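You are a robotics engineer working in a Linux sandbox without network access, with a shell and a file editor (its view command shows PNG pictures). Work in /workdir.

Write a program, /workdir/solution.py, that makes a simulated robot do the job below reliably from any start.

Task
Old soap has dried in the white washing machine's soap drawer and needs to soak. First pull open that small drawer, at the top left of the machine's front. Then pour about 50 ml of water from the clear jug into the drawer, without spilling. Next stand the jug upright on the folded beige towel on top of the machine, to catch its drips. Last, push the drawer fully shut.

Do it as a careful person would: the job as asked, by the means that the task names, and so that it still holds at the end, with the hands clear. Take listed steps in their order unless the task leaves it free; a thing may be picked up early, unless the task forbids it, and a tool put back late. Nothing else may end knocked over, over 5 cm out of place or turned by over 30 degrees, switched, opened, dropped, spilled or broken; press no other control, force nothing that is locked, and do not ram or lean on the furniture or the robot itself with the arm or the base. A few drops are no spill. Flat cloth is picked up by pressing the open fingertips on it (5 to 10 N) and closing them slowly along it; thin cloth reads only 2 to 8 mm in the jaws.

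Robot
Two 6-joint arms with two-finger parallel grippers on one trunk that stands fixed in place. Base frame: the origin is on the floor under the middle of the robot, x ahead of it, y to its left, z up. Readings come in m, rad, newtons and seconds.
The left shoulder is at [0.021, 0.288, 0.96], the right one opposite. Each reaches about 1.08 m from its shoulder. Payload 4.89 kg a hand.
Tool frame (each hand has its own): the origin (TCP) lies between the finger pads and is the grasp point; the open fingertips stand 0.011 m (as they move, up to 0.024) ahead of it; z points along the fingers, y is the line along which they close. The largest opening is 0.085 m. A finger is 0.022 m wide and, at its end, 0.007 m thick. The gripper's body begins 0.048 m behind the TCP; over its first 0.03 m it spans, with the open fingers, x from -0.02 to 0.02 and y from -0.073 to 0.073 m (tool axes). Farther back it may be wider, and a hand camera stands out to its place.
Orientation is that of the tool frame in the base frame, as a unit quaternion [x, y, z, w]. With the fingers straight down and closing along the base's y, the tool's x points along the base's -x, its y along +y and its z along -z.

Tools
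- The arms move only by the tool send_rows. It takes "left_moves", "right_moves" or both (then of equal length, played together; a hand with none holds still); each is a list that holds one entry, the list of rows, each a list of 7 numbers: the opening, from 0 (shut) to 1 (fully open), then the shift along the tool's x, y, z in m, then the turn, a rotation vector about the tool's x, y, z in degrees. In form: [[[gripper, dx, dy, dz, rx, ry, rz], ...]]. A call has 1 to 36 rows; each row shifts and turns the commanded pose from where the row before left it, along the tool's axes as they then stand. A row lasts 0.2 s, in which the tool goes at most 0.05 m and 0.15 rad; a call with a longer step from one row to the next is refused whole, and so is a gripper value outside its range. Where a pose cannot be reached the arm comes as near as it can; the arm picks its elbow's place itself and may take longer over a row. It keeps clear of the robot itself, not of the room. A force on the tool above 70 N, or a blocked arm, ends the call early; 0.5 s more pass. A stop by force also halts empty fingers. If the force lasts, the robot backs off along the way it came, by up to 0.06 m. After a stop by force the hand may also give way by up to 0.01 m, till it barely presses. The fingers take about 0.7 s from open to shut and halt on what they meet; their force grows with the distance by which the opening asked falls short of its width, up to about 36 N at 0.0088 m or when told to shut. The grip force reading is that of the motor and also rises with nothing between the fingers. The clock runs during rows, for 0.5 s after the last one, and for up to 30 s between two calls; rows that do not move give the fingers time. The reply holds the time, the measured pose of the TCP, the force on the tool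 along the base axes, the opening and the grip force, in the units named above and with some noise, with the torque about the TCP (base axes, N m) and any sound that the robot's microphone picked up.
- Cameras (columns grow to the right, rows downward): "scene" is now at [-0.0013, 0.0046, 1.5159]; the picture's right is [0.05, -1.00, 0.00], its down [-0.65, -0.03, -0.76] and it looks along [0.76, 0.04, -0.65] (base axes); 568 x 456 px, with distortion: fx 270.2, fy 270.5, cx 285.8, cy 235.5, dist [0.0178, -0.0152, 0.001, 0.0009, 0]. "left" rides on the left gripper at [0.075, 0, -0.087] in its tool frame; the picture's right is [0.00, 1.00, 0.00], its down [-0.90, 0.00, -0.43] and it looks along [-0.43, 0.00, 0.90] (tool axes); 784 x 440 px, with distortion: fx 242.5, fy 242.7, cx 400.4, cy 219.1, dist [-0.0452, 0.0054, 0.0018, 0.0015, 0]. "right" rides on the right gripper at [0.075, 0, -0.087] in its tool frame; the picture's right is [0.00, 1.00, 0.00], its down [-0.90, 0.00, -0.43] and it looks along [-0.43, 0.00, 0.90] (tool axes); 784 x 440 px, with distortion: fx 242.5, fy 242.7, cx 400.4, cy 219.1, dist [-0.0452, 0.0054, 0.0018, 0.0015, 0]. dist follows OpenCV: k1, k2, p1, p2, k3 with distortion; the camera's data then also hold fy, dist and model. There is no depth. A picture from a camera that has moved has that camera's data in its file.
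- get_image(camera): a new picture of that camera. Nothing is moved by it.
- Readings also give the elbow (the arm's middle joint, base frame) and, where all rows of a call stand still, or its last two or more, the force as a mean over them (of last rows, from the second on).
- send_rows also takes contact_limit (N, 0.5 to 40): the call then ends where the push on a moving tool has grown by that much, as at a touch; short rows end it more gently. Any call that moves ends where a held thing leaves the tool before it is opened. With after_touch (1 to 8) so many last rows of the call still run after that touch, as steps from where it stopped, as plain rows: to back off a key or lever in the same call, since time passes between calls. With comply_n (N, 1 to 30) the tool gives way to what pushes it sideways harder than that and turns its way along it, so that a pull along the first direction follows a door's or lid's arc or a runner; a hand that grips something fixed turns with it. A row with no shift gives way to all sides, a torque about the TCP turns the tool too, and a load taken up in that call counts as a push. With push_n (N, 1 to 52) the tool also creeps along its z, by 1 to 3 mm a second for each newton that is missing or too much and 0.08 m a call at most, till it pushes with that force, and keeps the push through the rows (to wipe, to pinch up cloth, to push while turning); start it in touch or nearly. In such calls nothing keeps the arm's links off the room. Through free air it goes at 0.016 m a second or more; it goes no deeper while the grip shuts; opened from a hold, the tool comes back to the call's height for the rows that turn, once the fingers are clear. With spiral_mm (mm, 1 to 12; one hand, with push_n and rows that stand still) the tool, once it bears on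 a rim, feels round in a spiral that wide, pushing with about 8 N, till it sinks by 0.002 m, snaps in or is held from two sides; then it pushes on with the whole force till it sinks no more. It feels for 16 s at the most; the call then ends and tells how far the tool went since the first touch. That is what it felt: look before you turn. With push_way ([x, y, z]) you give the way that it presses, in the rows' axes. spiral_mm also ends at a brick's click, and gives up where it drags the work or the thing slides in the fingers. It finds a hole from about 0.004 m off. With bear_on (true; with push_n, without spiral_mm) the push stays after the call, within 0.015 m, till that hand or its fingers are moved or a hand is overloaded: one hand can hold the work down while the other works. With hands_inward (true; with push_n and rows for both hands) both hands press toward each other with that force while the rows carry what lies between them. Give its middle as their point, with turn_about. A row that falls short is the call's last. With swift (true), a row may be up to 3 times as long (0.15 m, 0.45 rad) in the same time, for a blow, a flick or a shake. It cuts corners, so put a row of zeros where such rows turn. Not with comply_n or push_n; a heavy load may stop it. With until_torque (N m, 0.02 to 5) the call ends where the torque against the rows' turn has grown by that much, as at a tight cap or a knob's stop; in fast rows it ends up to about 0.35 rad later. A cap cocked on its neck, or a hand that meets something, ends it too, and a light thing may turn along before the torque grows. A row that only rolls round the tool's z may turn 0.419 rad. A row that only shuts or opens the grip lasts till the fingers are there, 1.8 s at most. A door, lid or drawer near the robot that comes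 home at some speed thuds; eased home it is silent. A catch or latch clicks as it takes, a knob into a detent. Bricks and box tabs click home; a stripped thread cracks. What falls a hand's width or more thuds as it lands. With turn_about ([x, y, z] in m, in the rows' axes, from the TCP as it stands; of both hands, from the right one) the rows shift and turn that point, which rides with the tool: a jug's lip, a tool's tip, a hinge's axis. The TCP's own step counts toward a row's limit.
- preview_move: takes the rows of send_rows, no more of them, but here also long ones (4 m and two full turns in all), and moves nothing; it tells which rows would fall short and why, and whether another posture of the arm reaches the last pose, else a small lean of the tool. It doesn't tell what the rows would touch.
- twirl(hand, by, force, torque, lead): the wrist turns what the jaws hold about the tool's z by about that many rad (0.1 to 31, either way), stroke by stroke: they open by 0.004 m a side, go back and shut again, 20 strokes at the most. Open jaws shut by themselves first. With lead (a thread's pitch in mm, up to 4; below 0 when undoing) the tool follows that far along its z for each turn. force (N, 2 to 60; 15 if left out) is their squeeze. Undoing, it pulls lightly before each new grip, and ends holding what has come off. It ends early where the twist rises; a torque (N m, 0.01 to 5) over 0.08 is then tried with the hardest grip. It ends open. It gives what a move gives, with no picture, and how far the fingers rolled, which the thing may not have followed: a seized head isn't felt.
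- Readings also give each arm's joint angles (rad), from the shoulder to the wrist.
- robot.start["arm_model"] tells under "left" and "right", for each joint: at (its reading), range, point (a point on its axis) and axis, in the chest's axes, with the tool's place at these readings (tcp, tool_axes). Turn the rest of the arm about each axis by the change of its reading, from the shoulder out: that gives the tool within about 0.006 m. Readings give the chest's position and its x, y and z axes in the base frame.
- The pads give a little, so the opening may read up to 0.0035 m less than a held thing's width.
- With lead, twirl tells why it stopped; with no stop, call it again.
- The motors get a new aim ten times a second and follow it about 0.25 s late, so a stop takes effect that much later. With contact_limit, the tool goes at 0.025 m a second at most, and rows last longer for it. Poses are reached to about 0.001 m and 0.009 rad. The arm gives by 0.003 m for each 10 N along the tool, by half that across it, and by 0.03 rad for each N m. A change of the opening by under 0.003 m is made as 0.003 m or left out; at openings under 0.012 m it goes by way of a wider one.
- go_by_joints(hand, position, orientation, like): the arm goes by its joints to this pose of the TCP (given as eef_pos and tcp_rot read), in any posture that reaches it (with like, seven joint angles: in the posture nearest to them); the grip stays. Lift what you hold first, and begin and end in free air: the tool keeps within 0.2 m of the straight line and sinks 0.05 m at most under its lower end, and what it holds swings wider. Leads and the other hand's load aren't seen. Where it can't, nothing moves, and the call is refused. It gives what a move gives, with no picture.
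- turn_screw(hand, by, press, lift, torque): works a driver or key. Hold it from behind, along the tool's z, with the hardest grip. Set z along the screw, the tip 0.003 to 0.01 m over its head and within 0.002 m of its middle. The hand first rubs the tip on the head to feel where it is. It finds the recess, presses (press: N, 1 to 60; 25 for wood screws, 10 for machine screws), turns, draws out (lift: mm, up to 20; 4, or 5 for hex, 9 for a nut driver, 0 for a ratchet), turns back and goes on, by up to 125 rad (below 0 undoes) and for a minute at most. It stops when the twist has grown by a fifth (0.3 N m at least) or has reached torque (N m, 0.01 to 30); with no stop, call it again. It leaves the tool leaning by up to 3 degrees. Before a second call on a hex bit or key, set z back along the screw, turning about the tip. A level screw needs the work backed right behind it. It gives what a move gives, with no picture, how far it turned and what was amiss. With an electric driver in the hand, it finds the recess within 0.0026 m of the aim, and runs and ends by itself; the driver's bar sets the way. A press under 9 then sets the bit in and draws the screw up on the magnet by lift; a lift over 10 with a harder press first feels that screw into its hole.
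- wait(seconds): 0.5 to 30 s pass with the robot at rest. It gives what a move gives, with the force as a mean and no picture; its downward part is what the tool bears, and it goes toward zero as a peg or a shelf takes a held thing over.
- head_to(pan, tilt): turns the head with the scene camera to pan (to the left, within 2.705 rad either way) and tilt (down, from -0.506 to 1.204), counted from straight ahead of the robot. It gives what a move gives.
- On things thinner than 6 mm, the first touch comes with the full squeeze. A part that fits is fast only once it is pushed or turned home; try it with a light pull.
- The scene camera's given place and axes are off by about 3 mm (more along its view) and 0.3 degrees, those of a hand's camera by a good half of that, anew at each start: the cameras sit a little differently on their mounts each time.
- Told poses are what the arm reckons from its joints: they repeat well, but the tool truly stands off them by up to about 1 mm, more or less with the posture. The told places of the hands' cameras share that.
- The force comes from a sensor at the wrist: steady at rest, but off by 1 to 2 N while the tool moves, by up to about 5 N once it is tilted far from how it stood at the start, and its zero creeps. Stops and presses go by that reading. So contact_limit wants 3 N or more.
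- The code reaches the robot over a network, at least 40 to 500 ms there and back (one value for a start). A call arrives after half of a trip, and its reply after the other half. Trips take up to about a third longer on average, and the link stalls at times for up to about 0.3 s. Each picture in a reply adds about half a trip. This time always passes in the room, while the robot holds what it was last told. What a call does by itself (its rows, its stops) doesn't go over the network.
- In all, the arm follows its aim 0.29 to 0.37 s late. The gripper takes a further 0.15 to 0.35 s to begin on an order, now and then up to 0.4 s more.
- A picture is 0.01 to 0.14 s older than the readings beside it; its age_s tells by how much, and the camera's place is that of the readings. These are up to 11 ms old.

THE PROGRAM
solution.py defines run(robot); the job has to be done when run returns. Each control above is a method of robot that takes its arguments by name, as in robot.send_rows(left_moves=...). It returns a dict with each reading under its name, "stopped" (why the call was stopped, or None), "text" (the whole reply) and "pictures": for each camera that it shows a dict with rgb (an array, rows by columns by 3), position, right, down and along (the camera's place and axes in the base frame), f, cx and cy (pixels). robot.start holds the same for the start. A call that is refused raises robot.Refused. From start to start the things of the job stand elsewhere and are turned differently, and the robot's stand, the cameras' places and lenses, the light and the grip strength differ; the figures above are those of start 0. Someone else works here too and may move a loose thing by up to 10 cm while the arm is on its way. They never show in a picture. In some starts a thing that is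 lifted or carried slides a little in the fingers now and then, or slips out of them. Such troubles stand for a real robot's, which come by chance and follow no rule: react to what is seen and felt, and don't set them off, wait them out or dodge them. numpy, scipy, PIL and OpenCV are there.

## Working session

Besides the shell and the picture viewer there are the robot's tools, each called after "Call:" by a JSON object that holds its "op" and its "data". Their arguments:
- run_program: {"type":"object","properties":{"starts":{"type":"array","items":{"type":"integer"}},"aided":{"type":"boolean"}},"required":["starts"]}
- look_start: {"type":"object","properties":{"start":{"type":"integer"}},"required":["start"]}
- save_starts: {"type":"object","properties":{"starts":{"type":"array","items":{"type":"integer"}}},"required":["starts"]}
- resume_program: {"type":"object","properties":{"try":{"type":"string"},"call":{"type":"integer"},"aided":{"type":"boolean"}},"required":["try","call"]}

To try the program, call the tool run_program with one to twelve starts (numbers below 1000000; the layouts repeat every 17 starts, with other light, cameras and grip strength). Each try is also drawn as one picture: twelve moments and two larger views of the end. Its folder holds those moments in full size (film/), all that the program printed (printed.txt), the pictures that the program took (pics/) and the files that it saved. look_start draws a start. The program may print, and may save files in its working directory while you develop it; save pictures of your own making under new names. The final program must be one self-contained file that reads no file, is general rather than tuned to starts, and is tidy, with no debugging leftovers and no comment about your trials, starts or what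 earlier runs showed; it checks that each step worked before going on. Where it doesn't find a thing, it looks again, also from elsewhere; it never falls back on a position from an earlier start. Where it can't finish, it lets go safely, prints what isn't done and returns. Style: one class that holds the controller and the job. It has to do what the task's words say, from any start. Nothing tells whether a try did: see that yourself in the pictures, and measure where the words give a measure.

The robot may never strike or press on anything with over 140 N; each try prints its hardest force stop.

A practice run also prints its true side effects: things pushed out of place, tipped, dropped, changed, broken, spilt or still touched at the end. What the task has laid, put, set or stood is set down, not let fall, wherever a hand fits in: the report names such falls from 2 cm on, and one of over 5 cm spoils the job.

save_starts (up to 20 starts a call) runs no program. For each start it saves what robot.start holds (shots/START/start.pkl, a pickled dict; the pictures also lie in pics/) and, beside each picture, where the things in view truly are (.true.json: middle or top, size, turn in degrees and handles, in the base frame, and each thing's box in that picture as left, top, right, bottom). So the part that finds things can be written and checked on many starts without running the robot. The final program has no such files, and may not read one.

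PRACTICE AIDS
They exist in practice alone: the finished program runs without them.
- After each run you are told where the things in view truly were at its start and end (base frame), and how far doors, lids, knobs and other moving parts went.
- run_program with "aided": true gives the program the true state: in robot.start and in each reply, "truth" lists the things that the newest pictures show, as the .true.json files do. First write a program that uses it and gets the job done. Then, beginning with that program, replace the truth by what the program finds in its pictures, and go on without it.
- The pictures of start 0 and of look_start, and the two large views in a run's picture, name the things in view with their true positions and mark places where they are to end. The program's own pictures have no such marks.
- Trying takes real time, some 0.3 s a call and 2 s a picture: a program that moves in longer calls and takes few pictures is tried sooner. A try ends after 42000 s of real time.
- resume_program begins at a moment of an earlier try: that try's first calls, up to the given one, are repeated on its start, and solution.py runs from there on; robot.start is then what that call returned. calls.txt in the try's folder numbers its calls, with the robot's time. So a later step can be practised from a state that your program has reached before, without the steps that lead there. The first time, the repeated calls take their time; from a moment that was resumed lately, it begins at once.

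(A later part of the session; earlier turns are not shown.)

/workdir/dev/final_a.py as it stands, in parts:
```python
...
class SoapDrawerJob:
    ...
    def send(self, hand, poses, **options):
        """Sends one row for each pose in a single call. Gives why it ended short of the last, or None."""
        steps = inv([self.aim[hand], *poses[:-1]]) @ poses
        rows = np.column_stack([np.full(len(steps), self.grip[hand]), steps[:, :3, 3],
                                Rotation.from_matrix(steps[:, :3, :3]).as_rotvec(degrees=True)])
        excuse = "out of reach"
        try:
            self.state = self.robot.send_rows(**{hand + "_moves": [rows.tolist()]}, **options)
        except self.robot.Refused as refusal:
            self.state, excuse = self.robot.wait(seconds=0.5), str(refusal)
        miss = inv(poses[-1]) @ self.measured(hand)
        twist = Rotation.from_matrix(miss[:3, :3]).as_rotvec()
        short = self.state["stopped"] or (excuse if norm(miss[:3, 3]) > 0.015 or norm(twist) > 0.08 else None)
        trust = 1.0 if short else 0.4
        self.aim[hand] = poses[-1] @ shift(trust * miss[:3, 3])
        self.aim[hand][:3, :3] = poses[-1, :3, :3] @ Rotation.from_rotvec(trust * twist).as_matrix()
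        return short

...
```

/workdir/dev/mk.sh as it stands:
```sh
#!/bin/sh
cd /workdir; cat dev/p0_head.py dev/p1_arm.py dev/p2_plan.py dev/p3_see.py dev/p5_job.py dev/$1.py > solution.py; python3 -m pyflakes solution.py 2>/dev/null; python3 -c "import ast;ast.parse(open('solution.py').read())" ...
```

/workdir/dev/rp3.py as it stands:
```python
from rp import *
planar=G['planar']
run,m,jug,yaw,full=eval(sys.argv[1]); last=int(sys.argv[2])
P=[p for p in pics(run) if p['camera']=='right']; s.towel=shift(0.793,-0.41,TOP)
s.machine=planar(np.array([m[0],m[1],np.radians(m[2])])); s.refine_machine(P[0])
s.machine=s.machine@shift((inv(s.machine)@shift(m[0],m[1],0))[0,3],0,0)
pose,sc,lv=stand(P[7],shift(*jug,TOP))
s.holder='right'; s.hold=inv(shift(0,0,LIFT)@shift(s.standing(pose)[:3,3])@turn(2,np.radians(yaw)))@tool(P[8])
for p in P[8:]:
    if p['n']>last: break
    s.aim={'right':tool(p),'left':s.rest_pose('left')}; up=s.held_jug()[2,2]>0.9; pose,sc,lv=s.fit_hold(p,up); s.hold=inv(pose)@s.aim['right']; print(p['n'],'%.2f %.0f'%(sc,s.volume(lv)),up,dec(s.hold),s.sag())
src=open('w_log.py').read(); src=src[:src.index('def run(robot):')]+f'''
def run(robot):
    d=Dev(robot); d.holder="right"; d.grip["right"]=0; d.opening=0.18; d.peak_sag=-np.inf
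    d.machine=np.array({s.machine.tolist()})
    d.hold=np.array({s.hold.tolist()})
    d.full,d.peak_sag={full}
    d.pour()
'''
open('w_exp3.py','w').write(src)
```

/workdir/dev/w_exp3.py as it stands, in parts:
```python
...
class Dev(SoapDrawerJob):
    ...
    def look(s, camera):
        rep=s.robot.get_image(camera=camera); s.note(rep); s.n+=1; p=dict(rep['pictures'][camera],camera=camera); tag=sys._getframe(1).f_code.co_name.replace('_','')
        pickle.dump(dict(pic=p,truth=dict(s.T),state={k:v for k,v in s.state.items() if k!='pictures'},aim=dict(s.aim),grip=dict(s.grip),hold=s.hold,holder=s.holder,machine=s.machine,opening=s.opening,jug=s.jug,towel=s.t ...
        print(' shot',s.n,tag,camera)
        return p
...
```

Call:
{"op": "resume_program", "data": {"try": "024_start53", "call": 46}}

```text
start 53: the program ran to its end; ended at 249 s after 68 calls; force stops 0; side effects: water jug is still touched; picture: runs/026_start53/film.png
truly, at the start (base frame, m): washing machine soap drawer middle [0.746, -0.005, 0.77], slid to 0.0 (shut 0.0, open 0.2); water jug middle [0.767, -0.142, 0.93], turned -51.0 degrees; folded hand towel middle [0.793, -0.41, 0.878], turned -7.0 degrees; washing machine power button middle [0.623, -0.328, 0.76], slid to -0.0 (shut 0.0, open 0.002); washing machine program dial middle [0.633, -0.173, 0.776], turned to -0.0 degrees (shut 0.0, open 315.0)
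truly, at the end (base frame, m): washing machine soap drawer middle [0.566, 0.016, 0.77], slid to 0.1808 (shut 0.0, open 0.2); water jug middle [0.556, 0.022, 0.947], turned -26.0 degrees; folded hand towel middle [0.793, -0.41, 0.878], turned -7.0 degrees; microwave door middle [0.372, 0.652, 0.992], turned to 0.0 degrees (shut 0.0, open 100.0); washing machine program dial middle [0.633, -0.173, 0.776], turned to -0.0 degrees (shut 0.0, open 315.0); microwave power dial middle [0.596, 0.598, 1.045], turned to 180.0 degrees (shut 0.0, open 180.0); microwave timer dial middle [0.596, 0.598, 0.948], turned to -0.0 degrees (shut 0.0, open 300.0)
truly, parts that move: washing machine soap drawer slides from 0 (shut) to 200 (open) mm: 0 at the start, 0 to 180.8 on the way, 180.8 at the end; washing machine power button slides from 0 (shut) to 2 (open) mm: -0 at the start, -0 to -0 on the way, -0 at the end; washing machine program dial turns from 0 (shut) to 315 (open) degrees: -0 at the start, -0 to -0 on the way, -0 at the end; microwave door turns from 0 (shut) to 100 (open) degrees: 0 at the start, 0 to 0 on the way, 0 at the end; microwave power dial turns from 0 (shut) to 180 (open) degrees: 180 at the start, 180 to 180 on the way, 180 at the end; microwave timer dial turns from 0 (shut) to 300 (open) degrees: -0 at the start, -0 to -0 on the way, -0 at the end; washing machine door turns from 0 (shut) to 130 (open) degrees: 0 at the start, 0 to 0 on the way, 0 at the end; washing machine start button slides from 0 (shut) to 2 (open) mm: -0 at the start, -0 to -0 on the way, -0 at the end
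{'contact_limit': 3.5}  
  weight 5.76 (5.76) grip 19.8
 shot 12 checkhold right
 HOLD score 0.56 level 0.0712 (465 ml) z 0.1355 tilt 0.6 change [ 0.3  0.4 -0. ] foot [-0.0571 -0.0084  0.87  ] true tilt None
< bring_over_drawer 0
> tip 0 61.1 64.2
  r t189.1 w7710 n22 [-0.0564  0.1427  0.9326] F [-2.0, 0.5, -7.1] w 0.0048 {'contact_limit': 10}  
 shot 13 checkhold right
 HOLD score 0.57 level 0.0656 (424 ml) z 0.1352 tilt 52.5 change [0.6 0.1 0. ] foot [-0.0562  0.2184  0.8096] true tilt None
  r t192.5 w8624 n5 [-0.0566  0.1434  0.9077] F [-0.5, 0.4, -6.9] w 0.0048 {'contact_limit': 6}  
  r t202.0 w10288 n17 [-0.0574  0.0451  1.0053] F [-0.3, -0.9, -5.6] w 0.0048   
  weight 5.97 (5.97) grip 19.7
< tip True
> gauge
 shot 14 gauge right
 HOLD score 0.58 level 0.0695 (452 ml) z 0.1356 tilt 0.9 change [-0.8  0.1  0. ] foot [-0.0573 -0.0035  0.869 ] true tilt None
 shot 15 gauge right
 HOLD score 0.57 level 0.0695 (452 ml) z 0.1356 tilt 0.9 change [-0.  0. -0.] foot [-0.0573 -0.0035  0.869 ] true tilt None
 shot 16 gauge right
 HOLD score 0.57 level 0.0696 (453 ml) z 0.1357 tilt 0.9 change [ 0. -0.  0.] foot [-0.0574 -0.0035  0.8689] true tilt None
< gauge 452.519166981159
> bring_over_drawer
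  r t213.6 w11409 n3 [-0.0753  0.0425  1.0052] F [0.5, -0.2, -6.5] w 0.0048 {'contact_limit': 3.5}  
  weight 6.44 (6.44) grip 20.1
 shot 17 checkhold right
 HOLD score 0.54 level 0.0695 (452 ml) z 0.1355 tilt 0.2 change [ 0.   0.2 -0. ] foot [-0.066  -0.0076  0.8702] true tilt None
< bring_over_drawer 10
> tip 10 61.6 63.5
  r t227.5 w12563 n22 [-0.0715  0.1409  0.9319] F [-0.1, 1.9, -6.5] w 0.0048 {'contact_limit': 10}  
 shot 18 checkhold right
 HOLD score 0.57 level 0.0511 (321 ml) z 0.1371 tilt 52.7 change [0.9 0.2 0. ] foot [-0.0837  0.2168  0.8076] true tilt None
  r t230.8 w12892 n5 [-0.0711  0.1398  0.9094] F [-1.0, 1.0, -7.0] w 0.0052 {'contact_limit': 6}  
  r t239.9 w14014 n17 [-0.0754  0.0451  1.0067] F [0.2, 0.4, -5.6] w 0.0048   
  weight 5.33 (5.33) grip 20.3
< tip True
> gauge
 shot 19 gauge right
 HOLD score 0.49 level 0.0685 (445 ml) z 0.1367 tilt 1.1 change [-1.1 -0.2  0. ] foot [-0.0672 -0.0031  0.8693] true tilt None
 shot 20 gauge right
 HOLD score 0.51 level 0.0685 (445 ml) z 0.1367 tilt 1.1 change [ 0. -0. -0.] foot [-0.0672 -0.0031  0.8693] true tilt None
 shot 21 gauge right
 HOLD score 0.51 level 0.0686 (446 ml) z 0.1367 tilt 1.1 change [ 0. -0.  0.] foot [-0.0673 -0.0031  0.8692] true tilt None
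< gauge 445.29143437058883
Poured about 49 ml.
```

```bash
cd /workdir; grep -v shot runs/026_start53/printed.txt | cut -c1-130 | head -42; dev/mk.sh tail
```

```text
> bring_over_drawer
< bring_over_drawer 10
> gauge
 HOLD score 0.56 level 0.0753 (494 ml) z 0.1342 tilt 0.9 change [-0.  0.  0.] foot [-0.0646 -0.0065  0.869 ] true tilt None
 HOLD score 0.56 level 0.0753 (494 ml) z 0.1341 tilt 1.0 change [-0.1  0.1  0. ] foot [-0.0644 -0.0064  0.869 ] true tilt None
 HOLD score 0.58 level 0.0752 (494 ml) z 0.1342 tilt 1.1 change [-0.   0.1 -0. ] foot [-0.0642 -0.0064  0.8691] true tilt None
< gauge 493.95842903713293
> bring_over_drawer
< bring_over_drawer 10
> tip 10 59.8 65.2
  r t117.8 w125 n22 [-0.0723  0.1434  0.9314] F [-0.3, 1.1, -7.3] w 0.0052 {'contact_limit': 10}  
 HOLD score 0.63 level 0.0647 (418 ml) z 0.1349 tilt 51.2 change [ 0.5  0.3 -0. ] foot [-0.0838  0.2151  0.8069] true tilt None
  r t121.0 w393 n5 [-0.0718  0.1439  0.9078] F [-0.5, 0.1, -7.3] w 0.0052 {'contact_limit': 6}  
  r t130.3 w1155 n17 [-0.0751  0.0432  1.0043] F [-0.9, 0.0, -6.3] w 0.0048   
  weight 6.09 (6.09) grip 20.7
< tip True
> gauge
 HOLD score 0.58 level 0.0728 (476 ml) z 0.1346 tilt 0.6 change [-0.5  0.   0. ] foot [-0.0665 -0.0053  0.8696] true tilt None
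 HOLD score 0.57 level 0.0728 (476 ml) z 0.1346 tilt 0.6 change [-0.  0. -0.] foot [-0.0664 -0.0053  0.8696] true tilt None
 HOLD score 0.58 level 0.0728 (476 ml) z 0.1346 tilt 0.6 change [0. 0. 0.] foot [-0.0664 -0.0053  0.8696] true tilt None
< gauge 476.1321931203367
> bring_over_drawer
< bring_over_drawer 10
> tip 10 60.6 64.7
  r t150.8 w2470 n22 [-0.0719  0.1425  0.9322] F [-0.6, 1.0, -7.4] w 0.0048 {'contact_limit': 10}  
 HOLD score 0.59 level 0.0584 (373 ml) z 0.1349 tilt 52.6 change [-0.   0.2 -0. ] foot [-0.0843  0.2174  0.8095] true tilt None
  r t154.2 w3088 n5 [-0.0712  0.142   0.907 ] F [-1.0, 0.5, -6.6] w 0.0048 {'contact_limit': 6}  
  r t163.3 w4697 n17 [-0.0745  0.0442  1.0043] F [-0.9, 0.3, -6.2] w 0.0048   
  weight 6.15 (6.15) grip 20.6
< tip True
> gauge
 HOLD score 0.52 level 0.0712 (465 ml) z 0.1351 tilt 0.7 change [-0.6 -0.   0. ] foot [-0.0656 -0.0043  0.869 ] true tilt None
 HOLD score 0.54 level 0.0712 (464 ml) z 0.1352 tilt 0.7 change [0.1 0.  0. ] foot [-0.0655 -0.0045  0.8689] true tilt None
 HOLD score 0.52 level 0.0712 (465 ml) z 0.1351 tilt 0.7 change [-0.1 -0.   0. ] foot [-0.0655 -0.0043  0.8689] true tilt None
< gauge 464.6103691903329
> bring_over_drawer
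  r t174.9 w5946 n3 [-0.0572  0.0441  1.0051] F [-1.1, -0.6, -5.7] w 0.0048 {'contact_limit': 3.5}  
  weight 5.76 (5.76) grip 19.8
 HOLD score 0.56 level 0.0712 (465 ml) z 0.1355 tilt 0.6 change [ 0.3  0.4 -0. ] foot [-0.0571 -0.0084  0.87  ] true tilt None
< bring_over_drawer 0
> tip 0 61.1 64.2
  r t189.1 w7710 n22 [-0.0564  0.1427  0.9326] F [-2.0, 0.5, -7.1] w 0.0048 {'contact_limit': 10}  
 1181  6786 59721 solution.py
```

```bash
cd /workdir; cp solution.py dev/final_b.py; python3 - <<'E'
import ast,re
src=open('solution.py').read(); t=ast.parse(src)
names=[n.name for n in ast.walk(t) if isinstance(n,ast.FunctionDef)]+[x.id for n in t.body if isinstance(n,ast.Assign) for x in ast.walk(n.targets[0]) if isinstance(x,ast.Name)]
print('unused:',[n for n in set(names) if len(re.findall(r'\b'+n+r'\b',src))<2])
defined=set(names)|{n.attr for n in ast.walk(t) if isinstance(n,ast.Attribute) and isinstance(n.ctx,ast.Store)}
print('unknown attrs:',{n.attr for n in ast.walk(t) if isinstance(n,ast.Attribute) and isinstance(n.value,ast.Name) and n.value.id=='self'}-defined)
print('unknown consts:',{n.id for n in ast.walk(t) if isinstance(n,ast.Name) and n.id.isupper()}-defined)
E
tail -3 solution.py
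```

```text
unused: ['Y', '__init__', 'X']
unknown attrs: set()
unknown consts: set()

def run(robot):
    SoapDrawerJob(robot).run()
```

Call:
{"op": "run_program", "data": {"starts": [58,59,60,61,62,63]}}

```text
start 58: the program ran to its end; ended at 205 s after 104 calls; force stops 0; side effects: none; picture: runs/027_start58/film.png
truly, at the start (base frame, m): washing machine soap drawer middle [0.668, 0.16, 0.77], slid to 0.0 (shut 0.0, open 0.2); water jug middle [0.686, 0.114, 0.93], turned 134.0 degrees; folded hand towel middle [0.758, -0.212, 0.878], turned -73.0 degrees
truly, at the end (base frame, m): washing machine soap drawer middle [0.668, 0.16, 0.77], slid to 0.0 (shut 0.0, open 0.2); water jug middle [0.736, -0.21, 0.975], turned -15.0 degrees; folded hand towel middle [0.758, -0.212, 0.873], turned -73.0 degrees; aired towel middle [0.631, 0.76, 1.188], its own corners [[0.647, 0.627, 1.076], [0.628, 0.889, 1.079], [0.618, 0.883, 1.081], [0.64, 0.632, 1.084]], 7% lying open; microwave timer dial middle [0.389, 0.715, 0.948], turned to -0.0 degrees (shut 0.0, open 300.0); microwave door middle [0.158, 0.718, 0.992], turned to 0.0 degrees (shut 0.0, open 100.0)
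truly, parts that move: washing machine soap drawer slides from 0 (shut) to 200 (open) mm: 0 at the start, 0 to 181.1 on the way, 0 at the end; microwave timer dial turns from 0 (shut) to 300 (open) degrees: -0 at the start, -0 to -0 on the way, -0 at the end; microwave door turns from 0 (shut) to 100 (open) degrees: 0 at the start, 0 to 0 on the way, 0 at the end; washing machine start button slides from 0 (shut) to 2 (open) mm: -0 at the start, -0 to -0 on the way, -0 at the end; washing machine power button slides from 0 (shut) to 2 (open) mm: -0 at the start, -0 to -0 on the way, -0 at the end; washing machine program dial turns from 0 (shut) to 315 (open) degrees: -0 at the start, -0 to -0 on the way, -0 at the end; washing machine door turns from 0 (shut) to 130 (open) degrees: 0 at the start, 0 to 0 on the way, 0 at the end; microwave power dial turns from 0 (shut) to 180 (open) degrees: 180 at the start, 180 to 180 on the way, 180 at the end
Poured about 56 ml.

start 59: the program ran to its end; ended at 293 s after 146 calls; force stops 0; side effects: none; picture: runs/027_start59/film.png
truly, at the start (base frame, m): washing machine soap drawer middle [0.771, 0.107, 0.77], slid to 0.0 (shut 0.0, open 0.2); water jug middle [0.804, 0.102, 0.93], turned -41.0 degrees; folded hand towel middle [0.793, -0.217, 0.878], turned 53.0 degrees; microwave power dial middle [0.608, 0.706, 1.045], turned to 180.0 degrees (shut 0.0, open 180.0)
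truly, at the end (base frame, m): washing machine soap drawer middle [0.771, 0.107, 0.77], slid to 0.0 (shut 0.0, open 0.2); water jug middle [0.812, -0.212, 0.974], turned -158.0 degrees; folded hand towel middle [0.793, -0.217, 0.872], turned 53.0 degrees; microwave door middle [0.382, 0.756, 0.992], turned to 0.0 degrees (shut 0.0, open 100.0); microwave power dial middle [0.608, 0.706, 1.045], turned to 180.0 degrees (shut 0.0, open 180.0); microwave timer dial middle [0.608, 0.706, 0.948], turned to -0.0 degrees (shut 0.0, open 300.0)
truly, parts that move: washing machine soap drawer slides from 0 (shut) to 200 (open) mm: 0 at the start, 0 to 181 on the way, 0 at the end; microwave power dial turns from 0 (shut) to 180 (open) degrees: 180 at the start, 180 to 180 on the way, 180 at the end; microwave door turns from 0 (shut) to 100 (open) degrees: 0 at the start, 0 to 0 on the way, 0 at the end; microwave timer dial turns from 0 (shut) to 300 (open) degrees: -0 at the start, -0 to -0 on the way, -0 at the end; washing machine start button slides from 0 (shut) to 2 (open) mm: -0 at the start, -0 to -0 on the way, -0 at the end; washing machine power button slides from 0 (shut) to 2 (open) mm: -0 at the start, -0 to -0 on the way, -0 at the end; washing machine program dial turns from 0 (shut) to 315 (open) degrees: -0 at the start, -0 to -0 on the way, -0 at the end; washing machine door turns from 0 (shut) to 130 (open) degrees: 0 at the start, 0 to 0 on the way, 0 at the end
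Poured about 47 ml.

start 60: the program ran to its end; ended at 209 s after 103 calls; force stops 0; side effects: none; picture: runs/027_start60/film.png
truly, at the start (base frame, m): washing machine soap drawer middle [0.746, 0.077, 0.77], slid to 0.0 (shut 0.0, open 0.2); water jug middle [0.847, 0.068, 0.93], turned 18.0 degrees; folded hand towel middle [0.829, -0.175, 0.878], turned 150.0 degrees
truly, at the end (base frame, m): washing machine soap drawer middle [0.746, 0.077, 0.77], slid to 0.0 (shut 0.0, open 0.2); water jug middle [0.811, -0.179, 0.974], turned -5.0 degrees; folded hand towel middle [0.829, -0.175, 0.872], turned 150.0 degrees; microwave door middle [0.346, 0.719, 0.992], turned to 0.0 degrees (shut 0.0, open 100.0); microwave power dial middle [0.572, 0.674, 1.045], turned to 180.0 degrees (shut 0.0, open 180.0); microwave timer dial middle [0.572, 0.674, 0.948], turned to -0.0 degrees (shut 0.0, open 300.0)
truly, parts that move: washing machine soap drawer slides from 0 (shut) to 200 (open) mm: 0 at the start, 0 to 180.7 on the way, 0 at the end; microwave door turns from 0 (shut) to 100 (open) degrees: 0 at the start, 0 to 0 on the way, 0 at the end; microwave power dial turns from 0 (shut) to 180 (open) degrees: 180 at the start, 180 to 180 on the way, 180 at the end; microwave timer dial turns from 0 (shut) to 300 (open) degrees: -0 at the start, -0 to -0 on the way, -0 at the end; washing machine power button slides from 0 (shut) to 2 (open) mm: -0 at the start, -0 to -0 on the way, -0 at the end; washing machine start button slides from 0 (shut) to 2 (open) mm: -0 at the start, -0 to -0 on the way, -0 at the end; washing machine program dial turns from 0 (shut) to 315 (open) degrees: -0 at the start, -0 to -0 on the way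, -0 at the end; washing machine door turns from 0 (shut) to 130 (open) degrees: 0 at the start, 0 to 0 on the way, 0 at the end
Poured about 53 ml.

start 61: the program ran to its end; ended at 212 s after 104 calls; force stops 0; side effects: none; picture: runs/027_start61/film.png
truly, at the start (base frame, m): washing machine soap drawer middle [0.723, 0.119, 0.77], slid to 0.0 (shut 0.0, open 0.2); water jug middle [0.857, 0.03, 0.93], turned 1.0 degrees; folded hand towel middle [0.778, -0.237, 0.878], turned -114.0 degrees; washing machine power button middle [0.654, -0.22, 0.76], slid to -0.0 (shut 0.0, open 0.002); washing machine start button middle [0.659, -0.325, 0.76], slid to -0.0 (shut 0.0, open 0.002); washing machine program dial middle [0.64, -0.065, 0.776], turned to -0.0 degrees (shut 0.0, open 315.0)
truly, at the end (base frame, m): washing machine soap drawer middle [0.723, 0.119, 0.77], slid to 0.0 (shut 0.0, open 0.2); water jug middle [0.753, -0.24, 0.975], turned 4.0 degrees; folded hand towel middle [0.778, -0.237, 0.873], turned -114.0 degrees; microwave power dial middle [0.479, 0.69, 1.045], turned to 180.0 degrees (shut 0.0, open 180.0); microwave door middle [0.249, 0.708, 0.992], turned to 0.0 degrees (shut 0.0, open 100.0); microwave timer dial middle [0.479, 0.69, 0.948], turned to -0.0 degrees (shut 0.0, open 300.0); aired towel middle [0.723, 0.719, 1.188], its own corners [[0.731, 0.586, 1.076], [0.728, 0.848, 1.079], [0.719, 0.843, 1.081], [0.725, 0.592, 1.084]], 7% lying open
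truly, parts that move: washing machine soap drawer slides from 0 (shut) to 200 (open) mm: 0 at the start, 0 to 181.1 on the way, 0 at the end; washing machine power button slides from 0 (shut) to 2 (open) mm: -0 at the start, -0 to -0 on the way, -0 at the end; washing machine start button slides from 0 (shut) to 2 (open) mm: -0 at the start, -0 to -0 on the way, -0 at the end; washing machine program dial turns from 0 (shut) to 315 (open) degrees: -0 at the start, -0 to -0 on the way, -0 at the end; microwave door turns from 0 (shut) to 100 (open) degrees: 0 at the start, 0 to 0 on the way, 0 at the end; microwave timer dial turns from 0 (shut) to 300 (open) degrees: -0 at the start, -0 to -0 on the way, -0 at the end; microwave power dial turns from 0 (shut) to 180 (open) degrees: 180 at the start, 180 to 180 on the way, 180 at the end; washing machine door turns from 0 (shut) to 130 (open) degrees: 0 at the start, 0 to 0 on the way, 0 at the end
Poured about 45 ml.

start 62: the program ran to its end; ended at 384 s after 183 calls; force stops 0; side effects: spilled 5 ml or g; something was spilt; picture: runs/027_start62/film.png
truly, at the start (base frame, m): washing machine soap drawer middle [0.734, 0.032, 0.77], slid to 0.0 (shut 0.0, open 0.2); water jug middle [0.834, 0.076, 0.93], turned 2.0 degrees; folded hand towel middle [0.748, -0.3, 0.878], turned 83.0 degrees; microwave power dial middle [0.562, 0.629, 1.045], turned to 180.0 degrees (shut 0.0, open 180.0); microwave timer dial middle [0.562, 0.629, 0.948], turned to -0.0 degrees (shut 0.0, open 300.0)
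truly, at the end (base frame, m): washing machine soap drawer middle [0.734, 0.032, 0.77], slid to 0.0 (shut 0.0, open 0.2); water jug middle [0.742, -0.286, 0.974], turned -44.0 degrees; folded hand towel middle [0.748, -0.3, 0.872], turned 83.0 degrees; microwave door middle [0.335, 0.675, 0.992], turned to 0.0 degrees (shut 0.0, open 100.0); microwave power dial middle [0.562, 0.629, 1.045], turned to 180.0 degrees (shut 0.0, open 180.0); microwave timer dial middle [0.562, 0.629, 0.948], turned to -0.0 degrees (shut 0.0, open 300.0)
truly, parts that move: washing machine soap drawer slides from 0 (shut) to 200 (open) mm: 0 at the start, 0 to 179.8 on the way, 0 at the end; microwave power dial turns from 0 (shut) to 180 (open) degrees: 180 at the start, 180 to 180 on the way, 180 at the end; microwave timer dial turns from 0 (shut) to 300 (open) degrees: -0 at the start, -0 to -0 on the way, -0 at the end; microwave door turns from 0 (shut) to 100 (open) degrees: 0 at the start, 0 to 0 on the way, 0 at the end; washing machine program dial turns from 0 (shut) to 315 (open) degrees: -0 at the start, -0 to -0 on the way, -0 at the end; washing machine power button slides from 0 (shut) to 2 (open) mm: -0 at the start, -0 to -0 on the way, -0 at the end; washing machine door turns from 0 (shut) to 130 (open) degrees: 0 at the start, 0 to 0 on the way, 0 at the end; washing machine start button slides from 0 (shut) to 2 (open) mm: -0 at the start, -0 to -0 on the way, -0 at the end
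Poured about 45 ml.
Trouble in shutting the drawer: the drawer does not go home.
Trouble in shutting the drawer: the drawer does not go home.
Not done: shutting the drawer.

start 63: the program ran to its end; ended at 274 s after 138 calls; force stops 0; side effects: none; picture: runs/027_start63/film.png
truly, at the start (base frame, m): washing machine soap drawer middle [0.837, 0.133, 0.77], slid to 0.0 (shut 0.0, open 0.2); water jug middle [0.955, 0.102, 0.93], turned 64.0 degrees; folded hand towel middle [0.907, -0.181, 0.878], turned -7.0 degrees; microwave power dial middle [0.559, 0.689, 1.045], turned to 180.0 degrees (shut 0.0, open 180.0); microwave timer dial middle [0.559, 0.689, 0.948], turned to -0.0 degrees (shut 0.0, open 300.0); washing machine program dial middle [0.764, -0.056, 0.776], turned to -0.0 degrees (shut 0.0, open 315.0); microwave door middle [0.327, 0.693, 0.992], turned to 0.0 degrees (shut 0.0, open 100.0)
truly, at the end (base frame, m): washing machine soap drawer middle [0.837, 0.133, 0.77], slid to 0.0 (shut 0.0, open 0.2); water jug middle [0.848, -0.183, 0.976], turned 4.0 degrees; folded hand towel middle [0.907, -0.181, 0.873], turned -7.0 degrees; microwave door middle [0.327, 0.693, 0.992], turned to 0.0 degrees (shut 0.0, open 100.0); microwave timer dial middle [0.559, 0.689, 0.948], turned to -0.0 degrees (shut 0.0, open 300.0)
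truly, parts that move: washing machine soap drawer slides from 0 (shut) to 200 (open) mm: 0 at the start, 0 to 180.7 on the way, 0 at the end; microwave power dial turns from 0 (shut) to 180 (open) degrees: 180 at the start, 180 to 180 on the way, 180 at the end; microwave timer dial turns from 0 (shut) to 300 (open) degrees: -0 at the start, -0 to -0 on the way, -0 at the end; washing machine program dial turns from 0 (shut) to 315 (open) degrees: -0 at the start, -0 to -0 on the way, -0 at the end; microwave door turns from 0 (shut) to 100 (open) degrees: 0 at the start, 0 to 0 on the way, 0 at the end; washing machine start button slides from 0 (shut) to 2 (open) mm: -0 at the start, -0 to -0 on the way, -0 at the end; washing machine power button slides from 0 (shut) to 2 (open) mm: -0 at the start, -0 to -0 on the way, -0 at the end; washing machine door turns from 0 (shut) to 130 (open) degrees: 0 at the start, 0 to 0 on the way, 0 at the end
Poured about 46 ml.
```

```bash
cd /workdir; ls runs/027_start62/pics | grep png | tr '\n' ' '; echo; ls runs/027_start62 runs/027_start62/film; cut -d' ' -f1,2,4 runs/027_start62/calls.txt | sed 's/send_rows/s/;s/get_image/IMG/' | tr '\n' ';'; echo; ls runs/027_start59/pics | grep png | tr '\n' ' '
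```

```text
000_left.png 000_right.png 000_scene.png 005_scene.png 006_scene.png 009_right.png 011_right.png 025_right.png 035_right.png 038_right.png 040_right.png 043_right.png 047_right.png 054_right.png 061_right.png 065_right.png 067_right.png 069_right.png 072_right.png 077_right.png 085_right.png 087_right.png 090_right.png 099_right.png 100_scene.png 110_right.png 112_right.png 116_scene.png 135_right.png 151_right.png 167_right.png 186_right.png 202_right.png 217_right.png 
runs/027_start62:
calls.txt
film
film.png
pics
printed.txt
solution.py

runs/027_start62/film:
00_0s.png
01_14s.png
02_32s.png
03_59s.png
04_85s.png
05_116s.png
06_140s.png
07_176s.png
08_215s.png
09_267s.png
10_314s.png
11_384s.png
1 3.3 s;2 6.5 s;3 7.9 head_to;4 8.2 IMG;5 9.0 IMG;6 14.2 s;7 14.5 IMG;8 15.9 s;9 16.2 IMG;10 20.5 s;11 22.5 s;12 25.5 s;13 26.7 s;14 29.3 s;15 32.0 s;16 35.0 s;17 37.2 s;18 41.4 s;19 41.7 IMG;20 43.8 s;21 45.2 s;22 48.2 s;23 51.4 s;24 52.5 s;25 54.1 s;26 55.9 s;27 56.1 IMG;28 59.1 s;29 59.4 IMG;30 62.3 s;31 62.6 IMG;32 65.4 s;33 65.7 IMG;34 67.2 s;35 70.6 s;36 70.9 IMG;37 72.4 s;38 73.7 wait;39 76.4 s;40 78.4 s;41 79.7 wait;42 80.0 IMG;43 85.2 s;44 89.6 s;45 94.7 s;46 95.9 wait;47 96.2 IMG;48 99.6 s;49 100.9 wait;50 101.1 IMG;51 103.3 wait;52 103.6 IMG;53 105.8 wait;54 106.1 IMG;55 108.3 wait;56 108.5 IMG;57 112.7 s;58 116.2 s;59 120.2 s;60 120.5 IMG;61 123.3 s;62 128.1 s;63 132.5 s;64 133.7 wait;65 135.0 wait;66 135.3 IMG;67 137.5 wait;68 137.8 IMG;69 140.0 wait;70 140.2 IMG;71 145.4 s;72 149.4 s;73 153.9 s;74 158.4 s;75 162.9 s;76 164.1 wait;77 164.4 IMG;78 165.5 IMG;79 167.2 wait;80 169.2 s;81 170.5 wait;82 171.7 s;83 173.0 wait;84 176.4 s;85 178.1 s;86 180.9 s;87 181.2 IMG;88 184.1 s;89 184.4 IMG;90 186.1 s;91 189.7 s;92 190.0 IMG;93 193.4 s;94 196.8 s;95 198.8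 s;96 203.1 s;97 207.7 s;98 210.8 s;99 212.2 s;100 215.2 s;101 216.6 s;102 219.8 s;103 221.2 s;104 224.6 s;105 225.9 s;106 227.5 s;107 229.5 s;108 229.7 IMG;109 231.9 s;110 233.8 s;111 235.2 s;112 238.3 s;113 239.7 s;114 242.7 s;115 244.0 s;116 247.3 s;117 248.7 s;118 252.2 s;119 253.6 s;120 255.1 s;121 257.1 s;122 257.4 IMG;123 259.5 s;124 261.6 s;125 262.9 s;126 266.1 s;127 267.4 s;128 270.3 s;129 271.7 s;130 275.0 s;131 276.3 s;132 279.8 s;133 281.1 s;134 282.7 s;135 284.7 s;136 284.9 IMG;137 286.3 s;138 291.1 s;139 294.2 s;140 297.6 s;141 299.6 s;142 301.0 s;143 304.0 s;144 305.4 s;145 308.3 s;146 309.6 s;147 312.8 s;148 314.2 s;149 317.7 s;150 319.1 s;151 320.7 s;152 322.7 s;153 322.9 IMG;154 325.1 s;155 327.1 s;156 328.4 s;157 331.5 s;158 332.8 s;159 335.7 s;160 337.1 s;161 340.4 s;162 341.7 s;163 345.2 s;164 346.6 s;165 348.1 s;166 350.1 s;167 350.4 IMG;168 352.5 s;169 354.5 s;170 355.8 s;171 358.9 s;172 360.2 s;173 363.2 s;174 364.5 s;175 367.8 s;176 369.1 s;177 372.6 s;178 373.9 s;179 375.5 s;180 377.5 s;181 377.8 IMG;182 379.1 s;183 383.9 s;
000_left.png 000_right.png 000_scene.png 005_scene.png 006_scene.png 010_right.png 012_right.png 026_right.png 036_right.png 039_right.png 041_right.png 044_right.png 047_right.png 055_right.png 061_right.png 063_right.png 065_right.png 068_right.png 072_right.png 080_right.png 082_right.png 085_right.png 090_right.png 101_right.png 103_right.png 105_right.png 109_right.png 115_right.png 120_right.png 124_right.png 131_right.png 133_right.png 136_right.png 144_right.png 145_scene.png 157_right.png 159_right.png 162_scene.png 173_right.png 
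```

View /workdir/runs/027_start62/film.png

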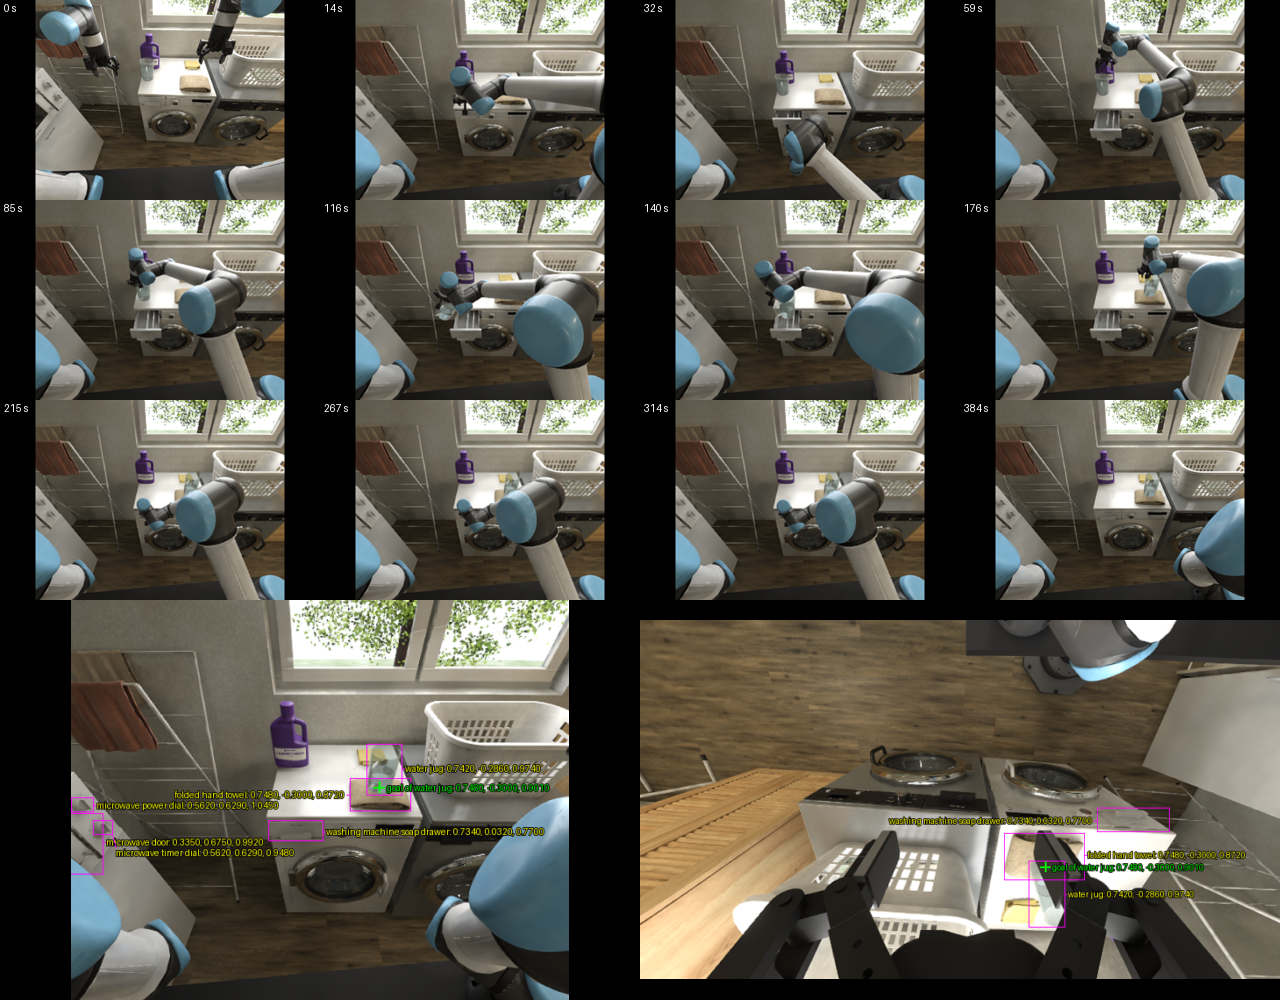

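```bash
cd /workdir/dev; OMP_NUM_THREADS=1 python3 rp3.py "'027_62',(0.63,0.045,-5),(0.858,0.077),182,(None,-90)" 99; python3 - <<'E'
import cv2,numpy as np
d='/workdir/runs/027_start62/pics/'
I=[cv2.imread(d+'%03d_right.png'%n) for n in (72,77,85,135,35,217)]
cv2.imwrite('/tmp/z.png',np.vstack([np.hstack(I[i:i+2]) for i in (0,2,4)]))
E
cd ..; for d in runs/019_* runs/020_* runs/022_* runs/023_* runs/013_* runs/014_*; do echo -n "$d: "; grep -E "contact_limit': (15|25|35|40)\}" $d/printed.txt | sed -E "s/.*n[0-9]+ \[ ?([-0-9.]+).*limit': ([0-9]+).*/\2:\1/" | tr '\n' ' '; echo; done | grep ":.*:"
```

```text
54 0.49 533 True lean  23.0 sag -1.17 z 136.6 r 51.3 -1.1705294861199624
61 0.54 516 True lean  23.3 sag -0.98 z 139.7 r 49.9 -0.9787019046360105
65 0.54 514 True lean  23.3 sag -1.03 z 139.9 r 50.3 -1.0327820463814674
67 0.55 515 True lean  23.3 sag -1.04 z 139.9 r 50.3 -1.0410360566913248
69 0.54 514 True lean  23.3 sag -1.05 z 139.9 r 50.4 -1.0493295069629605
72 0.54 514 True lean  23.3 sag -1.05 z 139.9 r 50.3 -1.0519044228569105
77 0.58 412 False lean  23.3 sag -0.17 z 140.1 r 50.0 -0.17419002878509882
85 0.59 470 True lean  22.9 sag -1.04 z 140.2 r 50.3 -1.0417389936429524
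87 0.59 470 True lean  22.9 sag -1.08 z 140.1 r 50.3 -1.079360392374917
90 0.59 470 True lean  22.9 sag -1.07 z 140.2 r 50.3 -1.0727761613856817
99 0.51 464 True lean  20.5 sag -1.18 z 146.6 r 50.0 -1.1813557958014096
runs/019_start35: 15:0.0029 
runs/019_start42: 15:0.0031 
runs/019_start45: 15:0.003 
runs/020_start46: 15:0.0028 
runs/020_start47: 15:0.0032 
runs/020_start48: 15:0.003 
runs/020_start49: 15:0.003 
runs/020_start50: 15:0.0013 25:0.0031 
runs/020_start51: 15:0.0032 
runs/022_start10: 15:0.0031 
runs/022_start2: 15:0.0023 
runs/022_start23: 15:0.003 
runs/022_start3: 15:0.0027 
runs/022_start4: 15:0.0029 
runs/022_start5: 15:0.0026 
runs/022_start9: 15:0.0028 
runs/023_start0: 15:0.0031 
runs/023_start12: 15:0.0032 
runs/023_start6: 15:0.0028 
runs/013_start20: 40:0.0027 40:0.0029 40:0.0027 
runs/013_start28: 40:0.0025 40:0.0027 40:0.0028 
runs/013_start29: 40:0.0026 40:0.0028 40:0.0029 
runs/013_start31: 40:0.0024 40:0.0026 40:0.0025 
```

View /tmp/z.png

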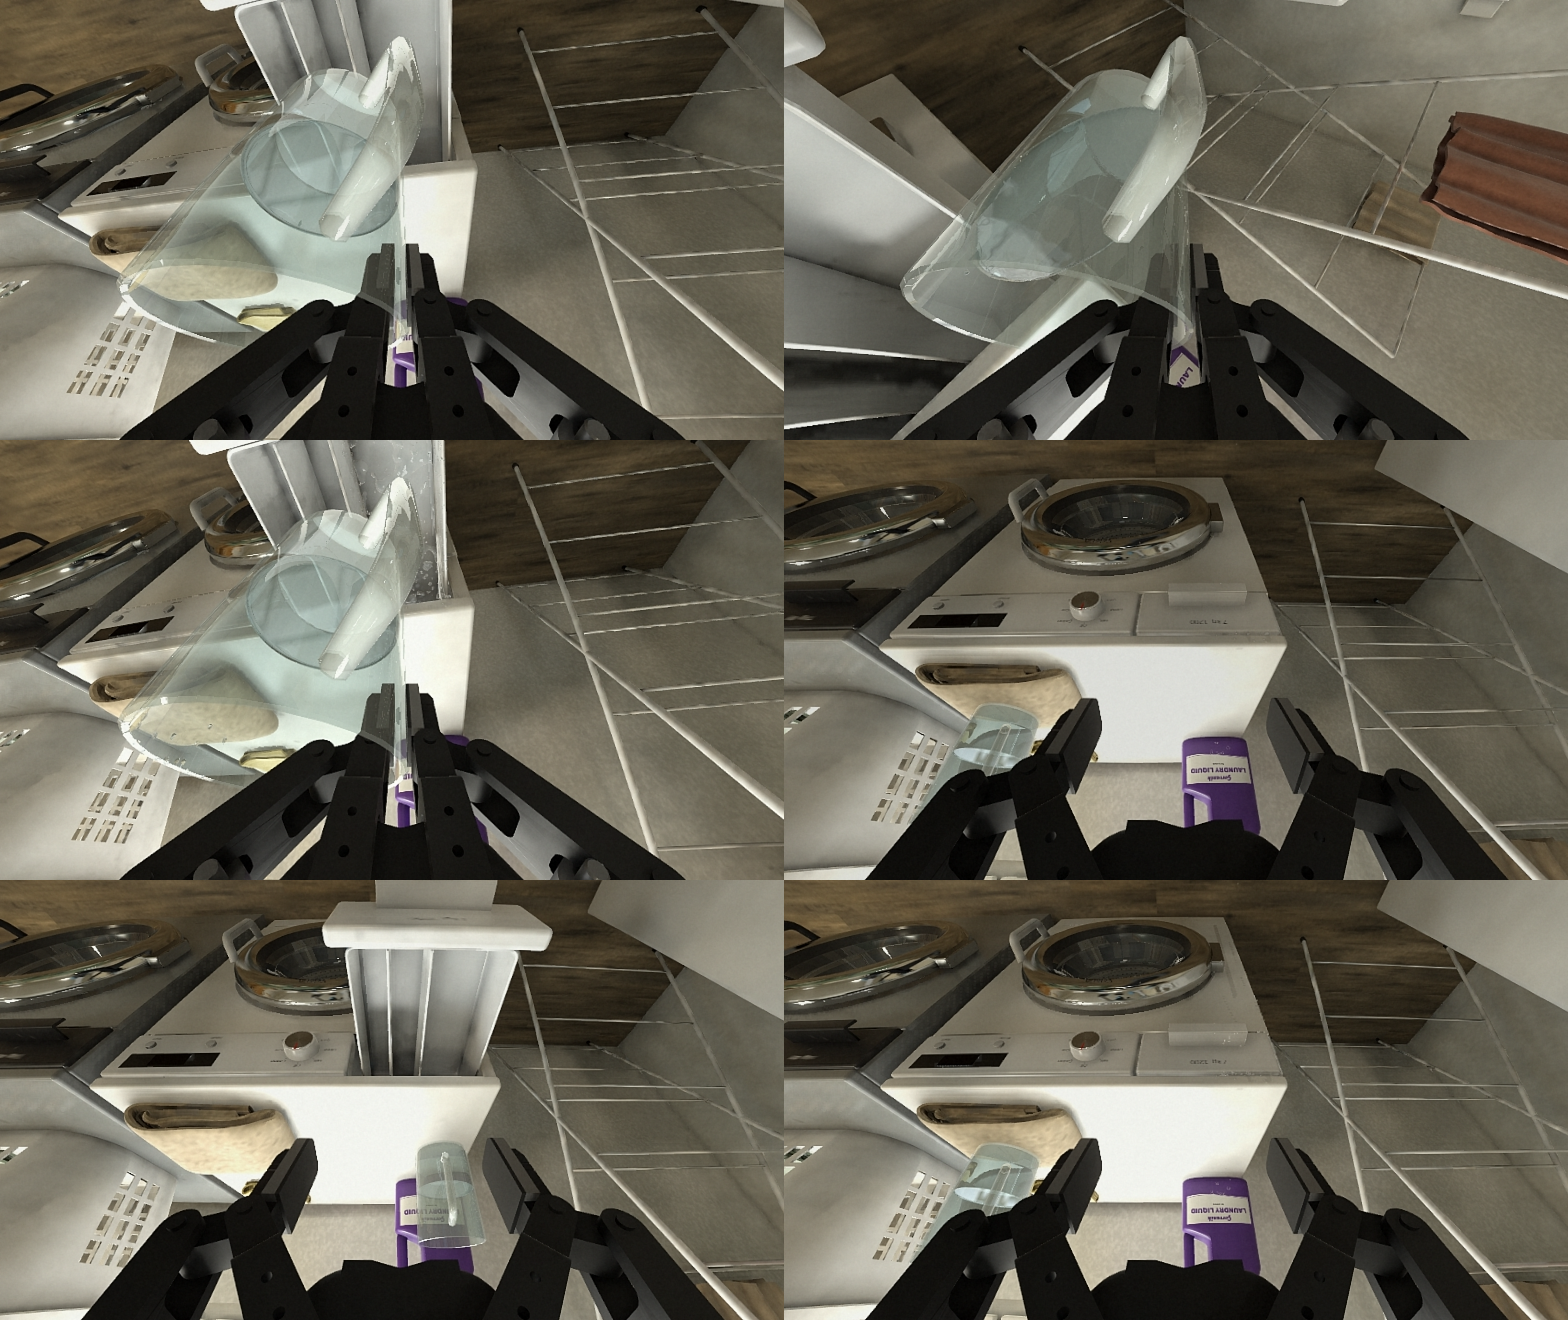

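```bash
cd /workdir/dev; python3 - <<'E'
import cv2,numpy as np
d='/workdir/runs/027_start62/pics/'
I=[]
for n in (11,135,151,167,202,217):
    im=cv2.imread(d+'%03d_right.png'%n)[0:220,330:530]
    im=cv2.resize(im,None,fx=3,fy=3,interpolation=cv2.INTER_CUBIC); im=np.clip((im.astype(float)-30)*1.8,0,255).astype(np.uint8); cv2.putText(im,str(n),(5,20),0,0.7,(0,0,255),2); I.append(im)
cv2.imwrite('/tmp/z.png',np.vstack([np.hstack(I[i:i+3]) for i in (0,3)]))
E
```

```text
(no output)
```

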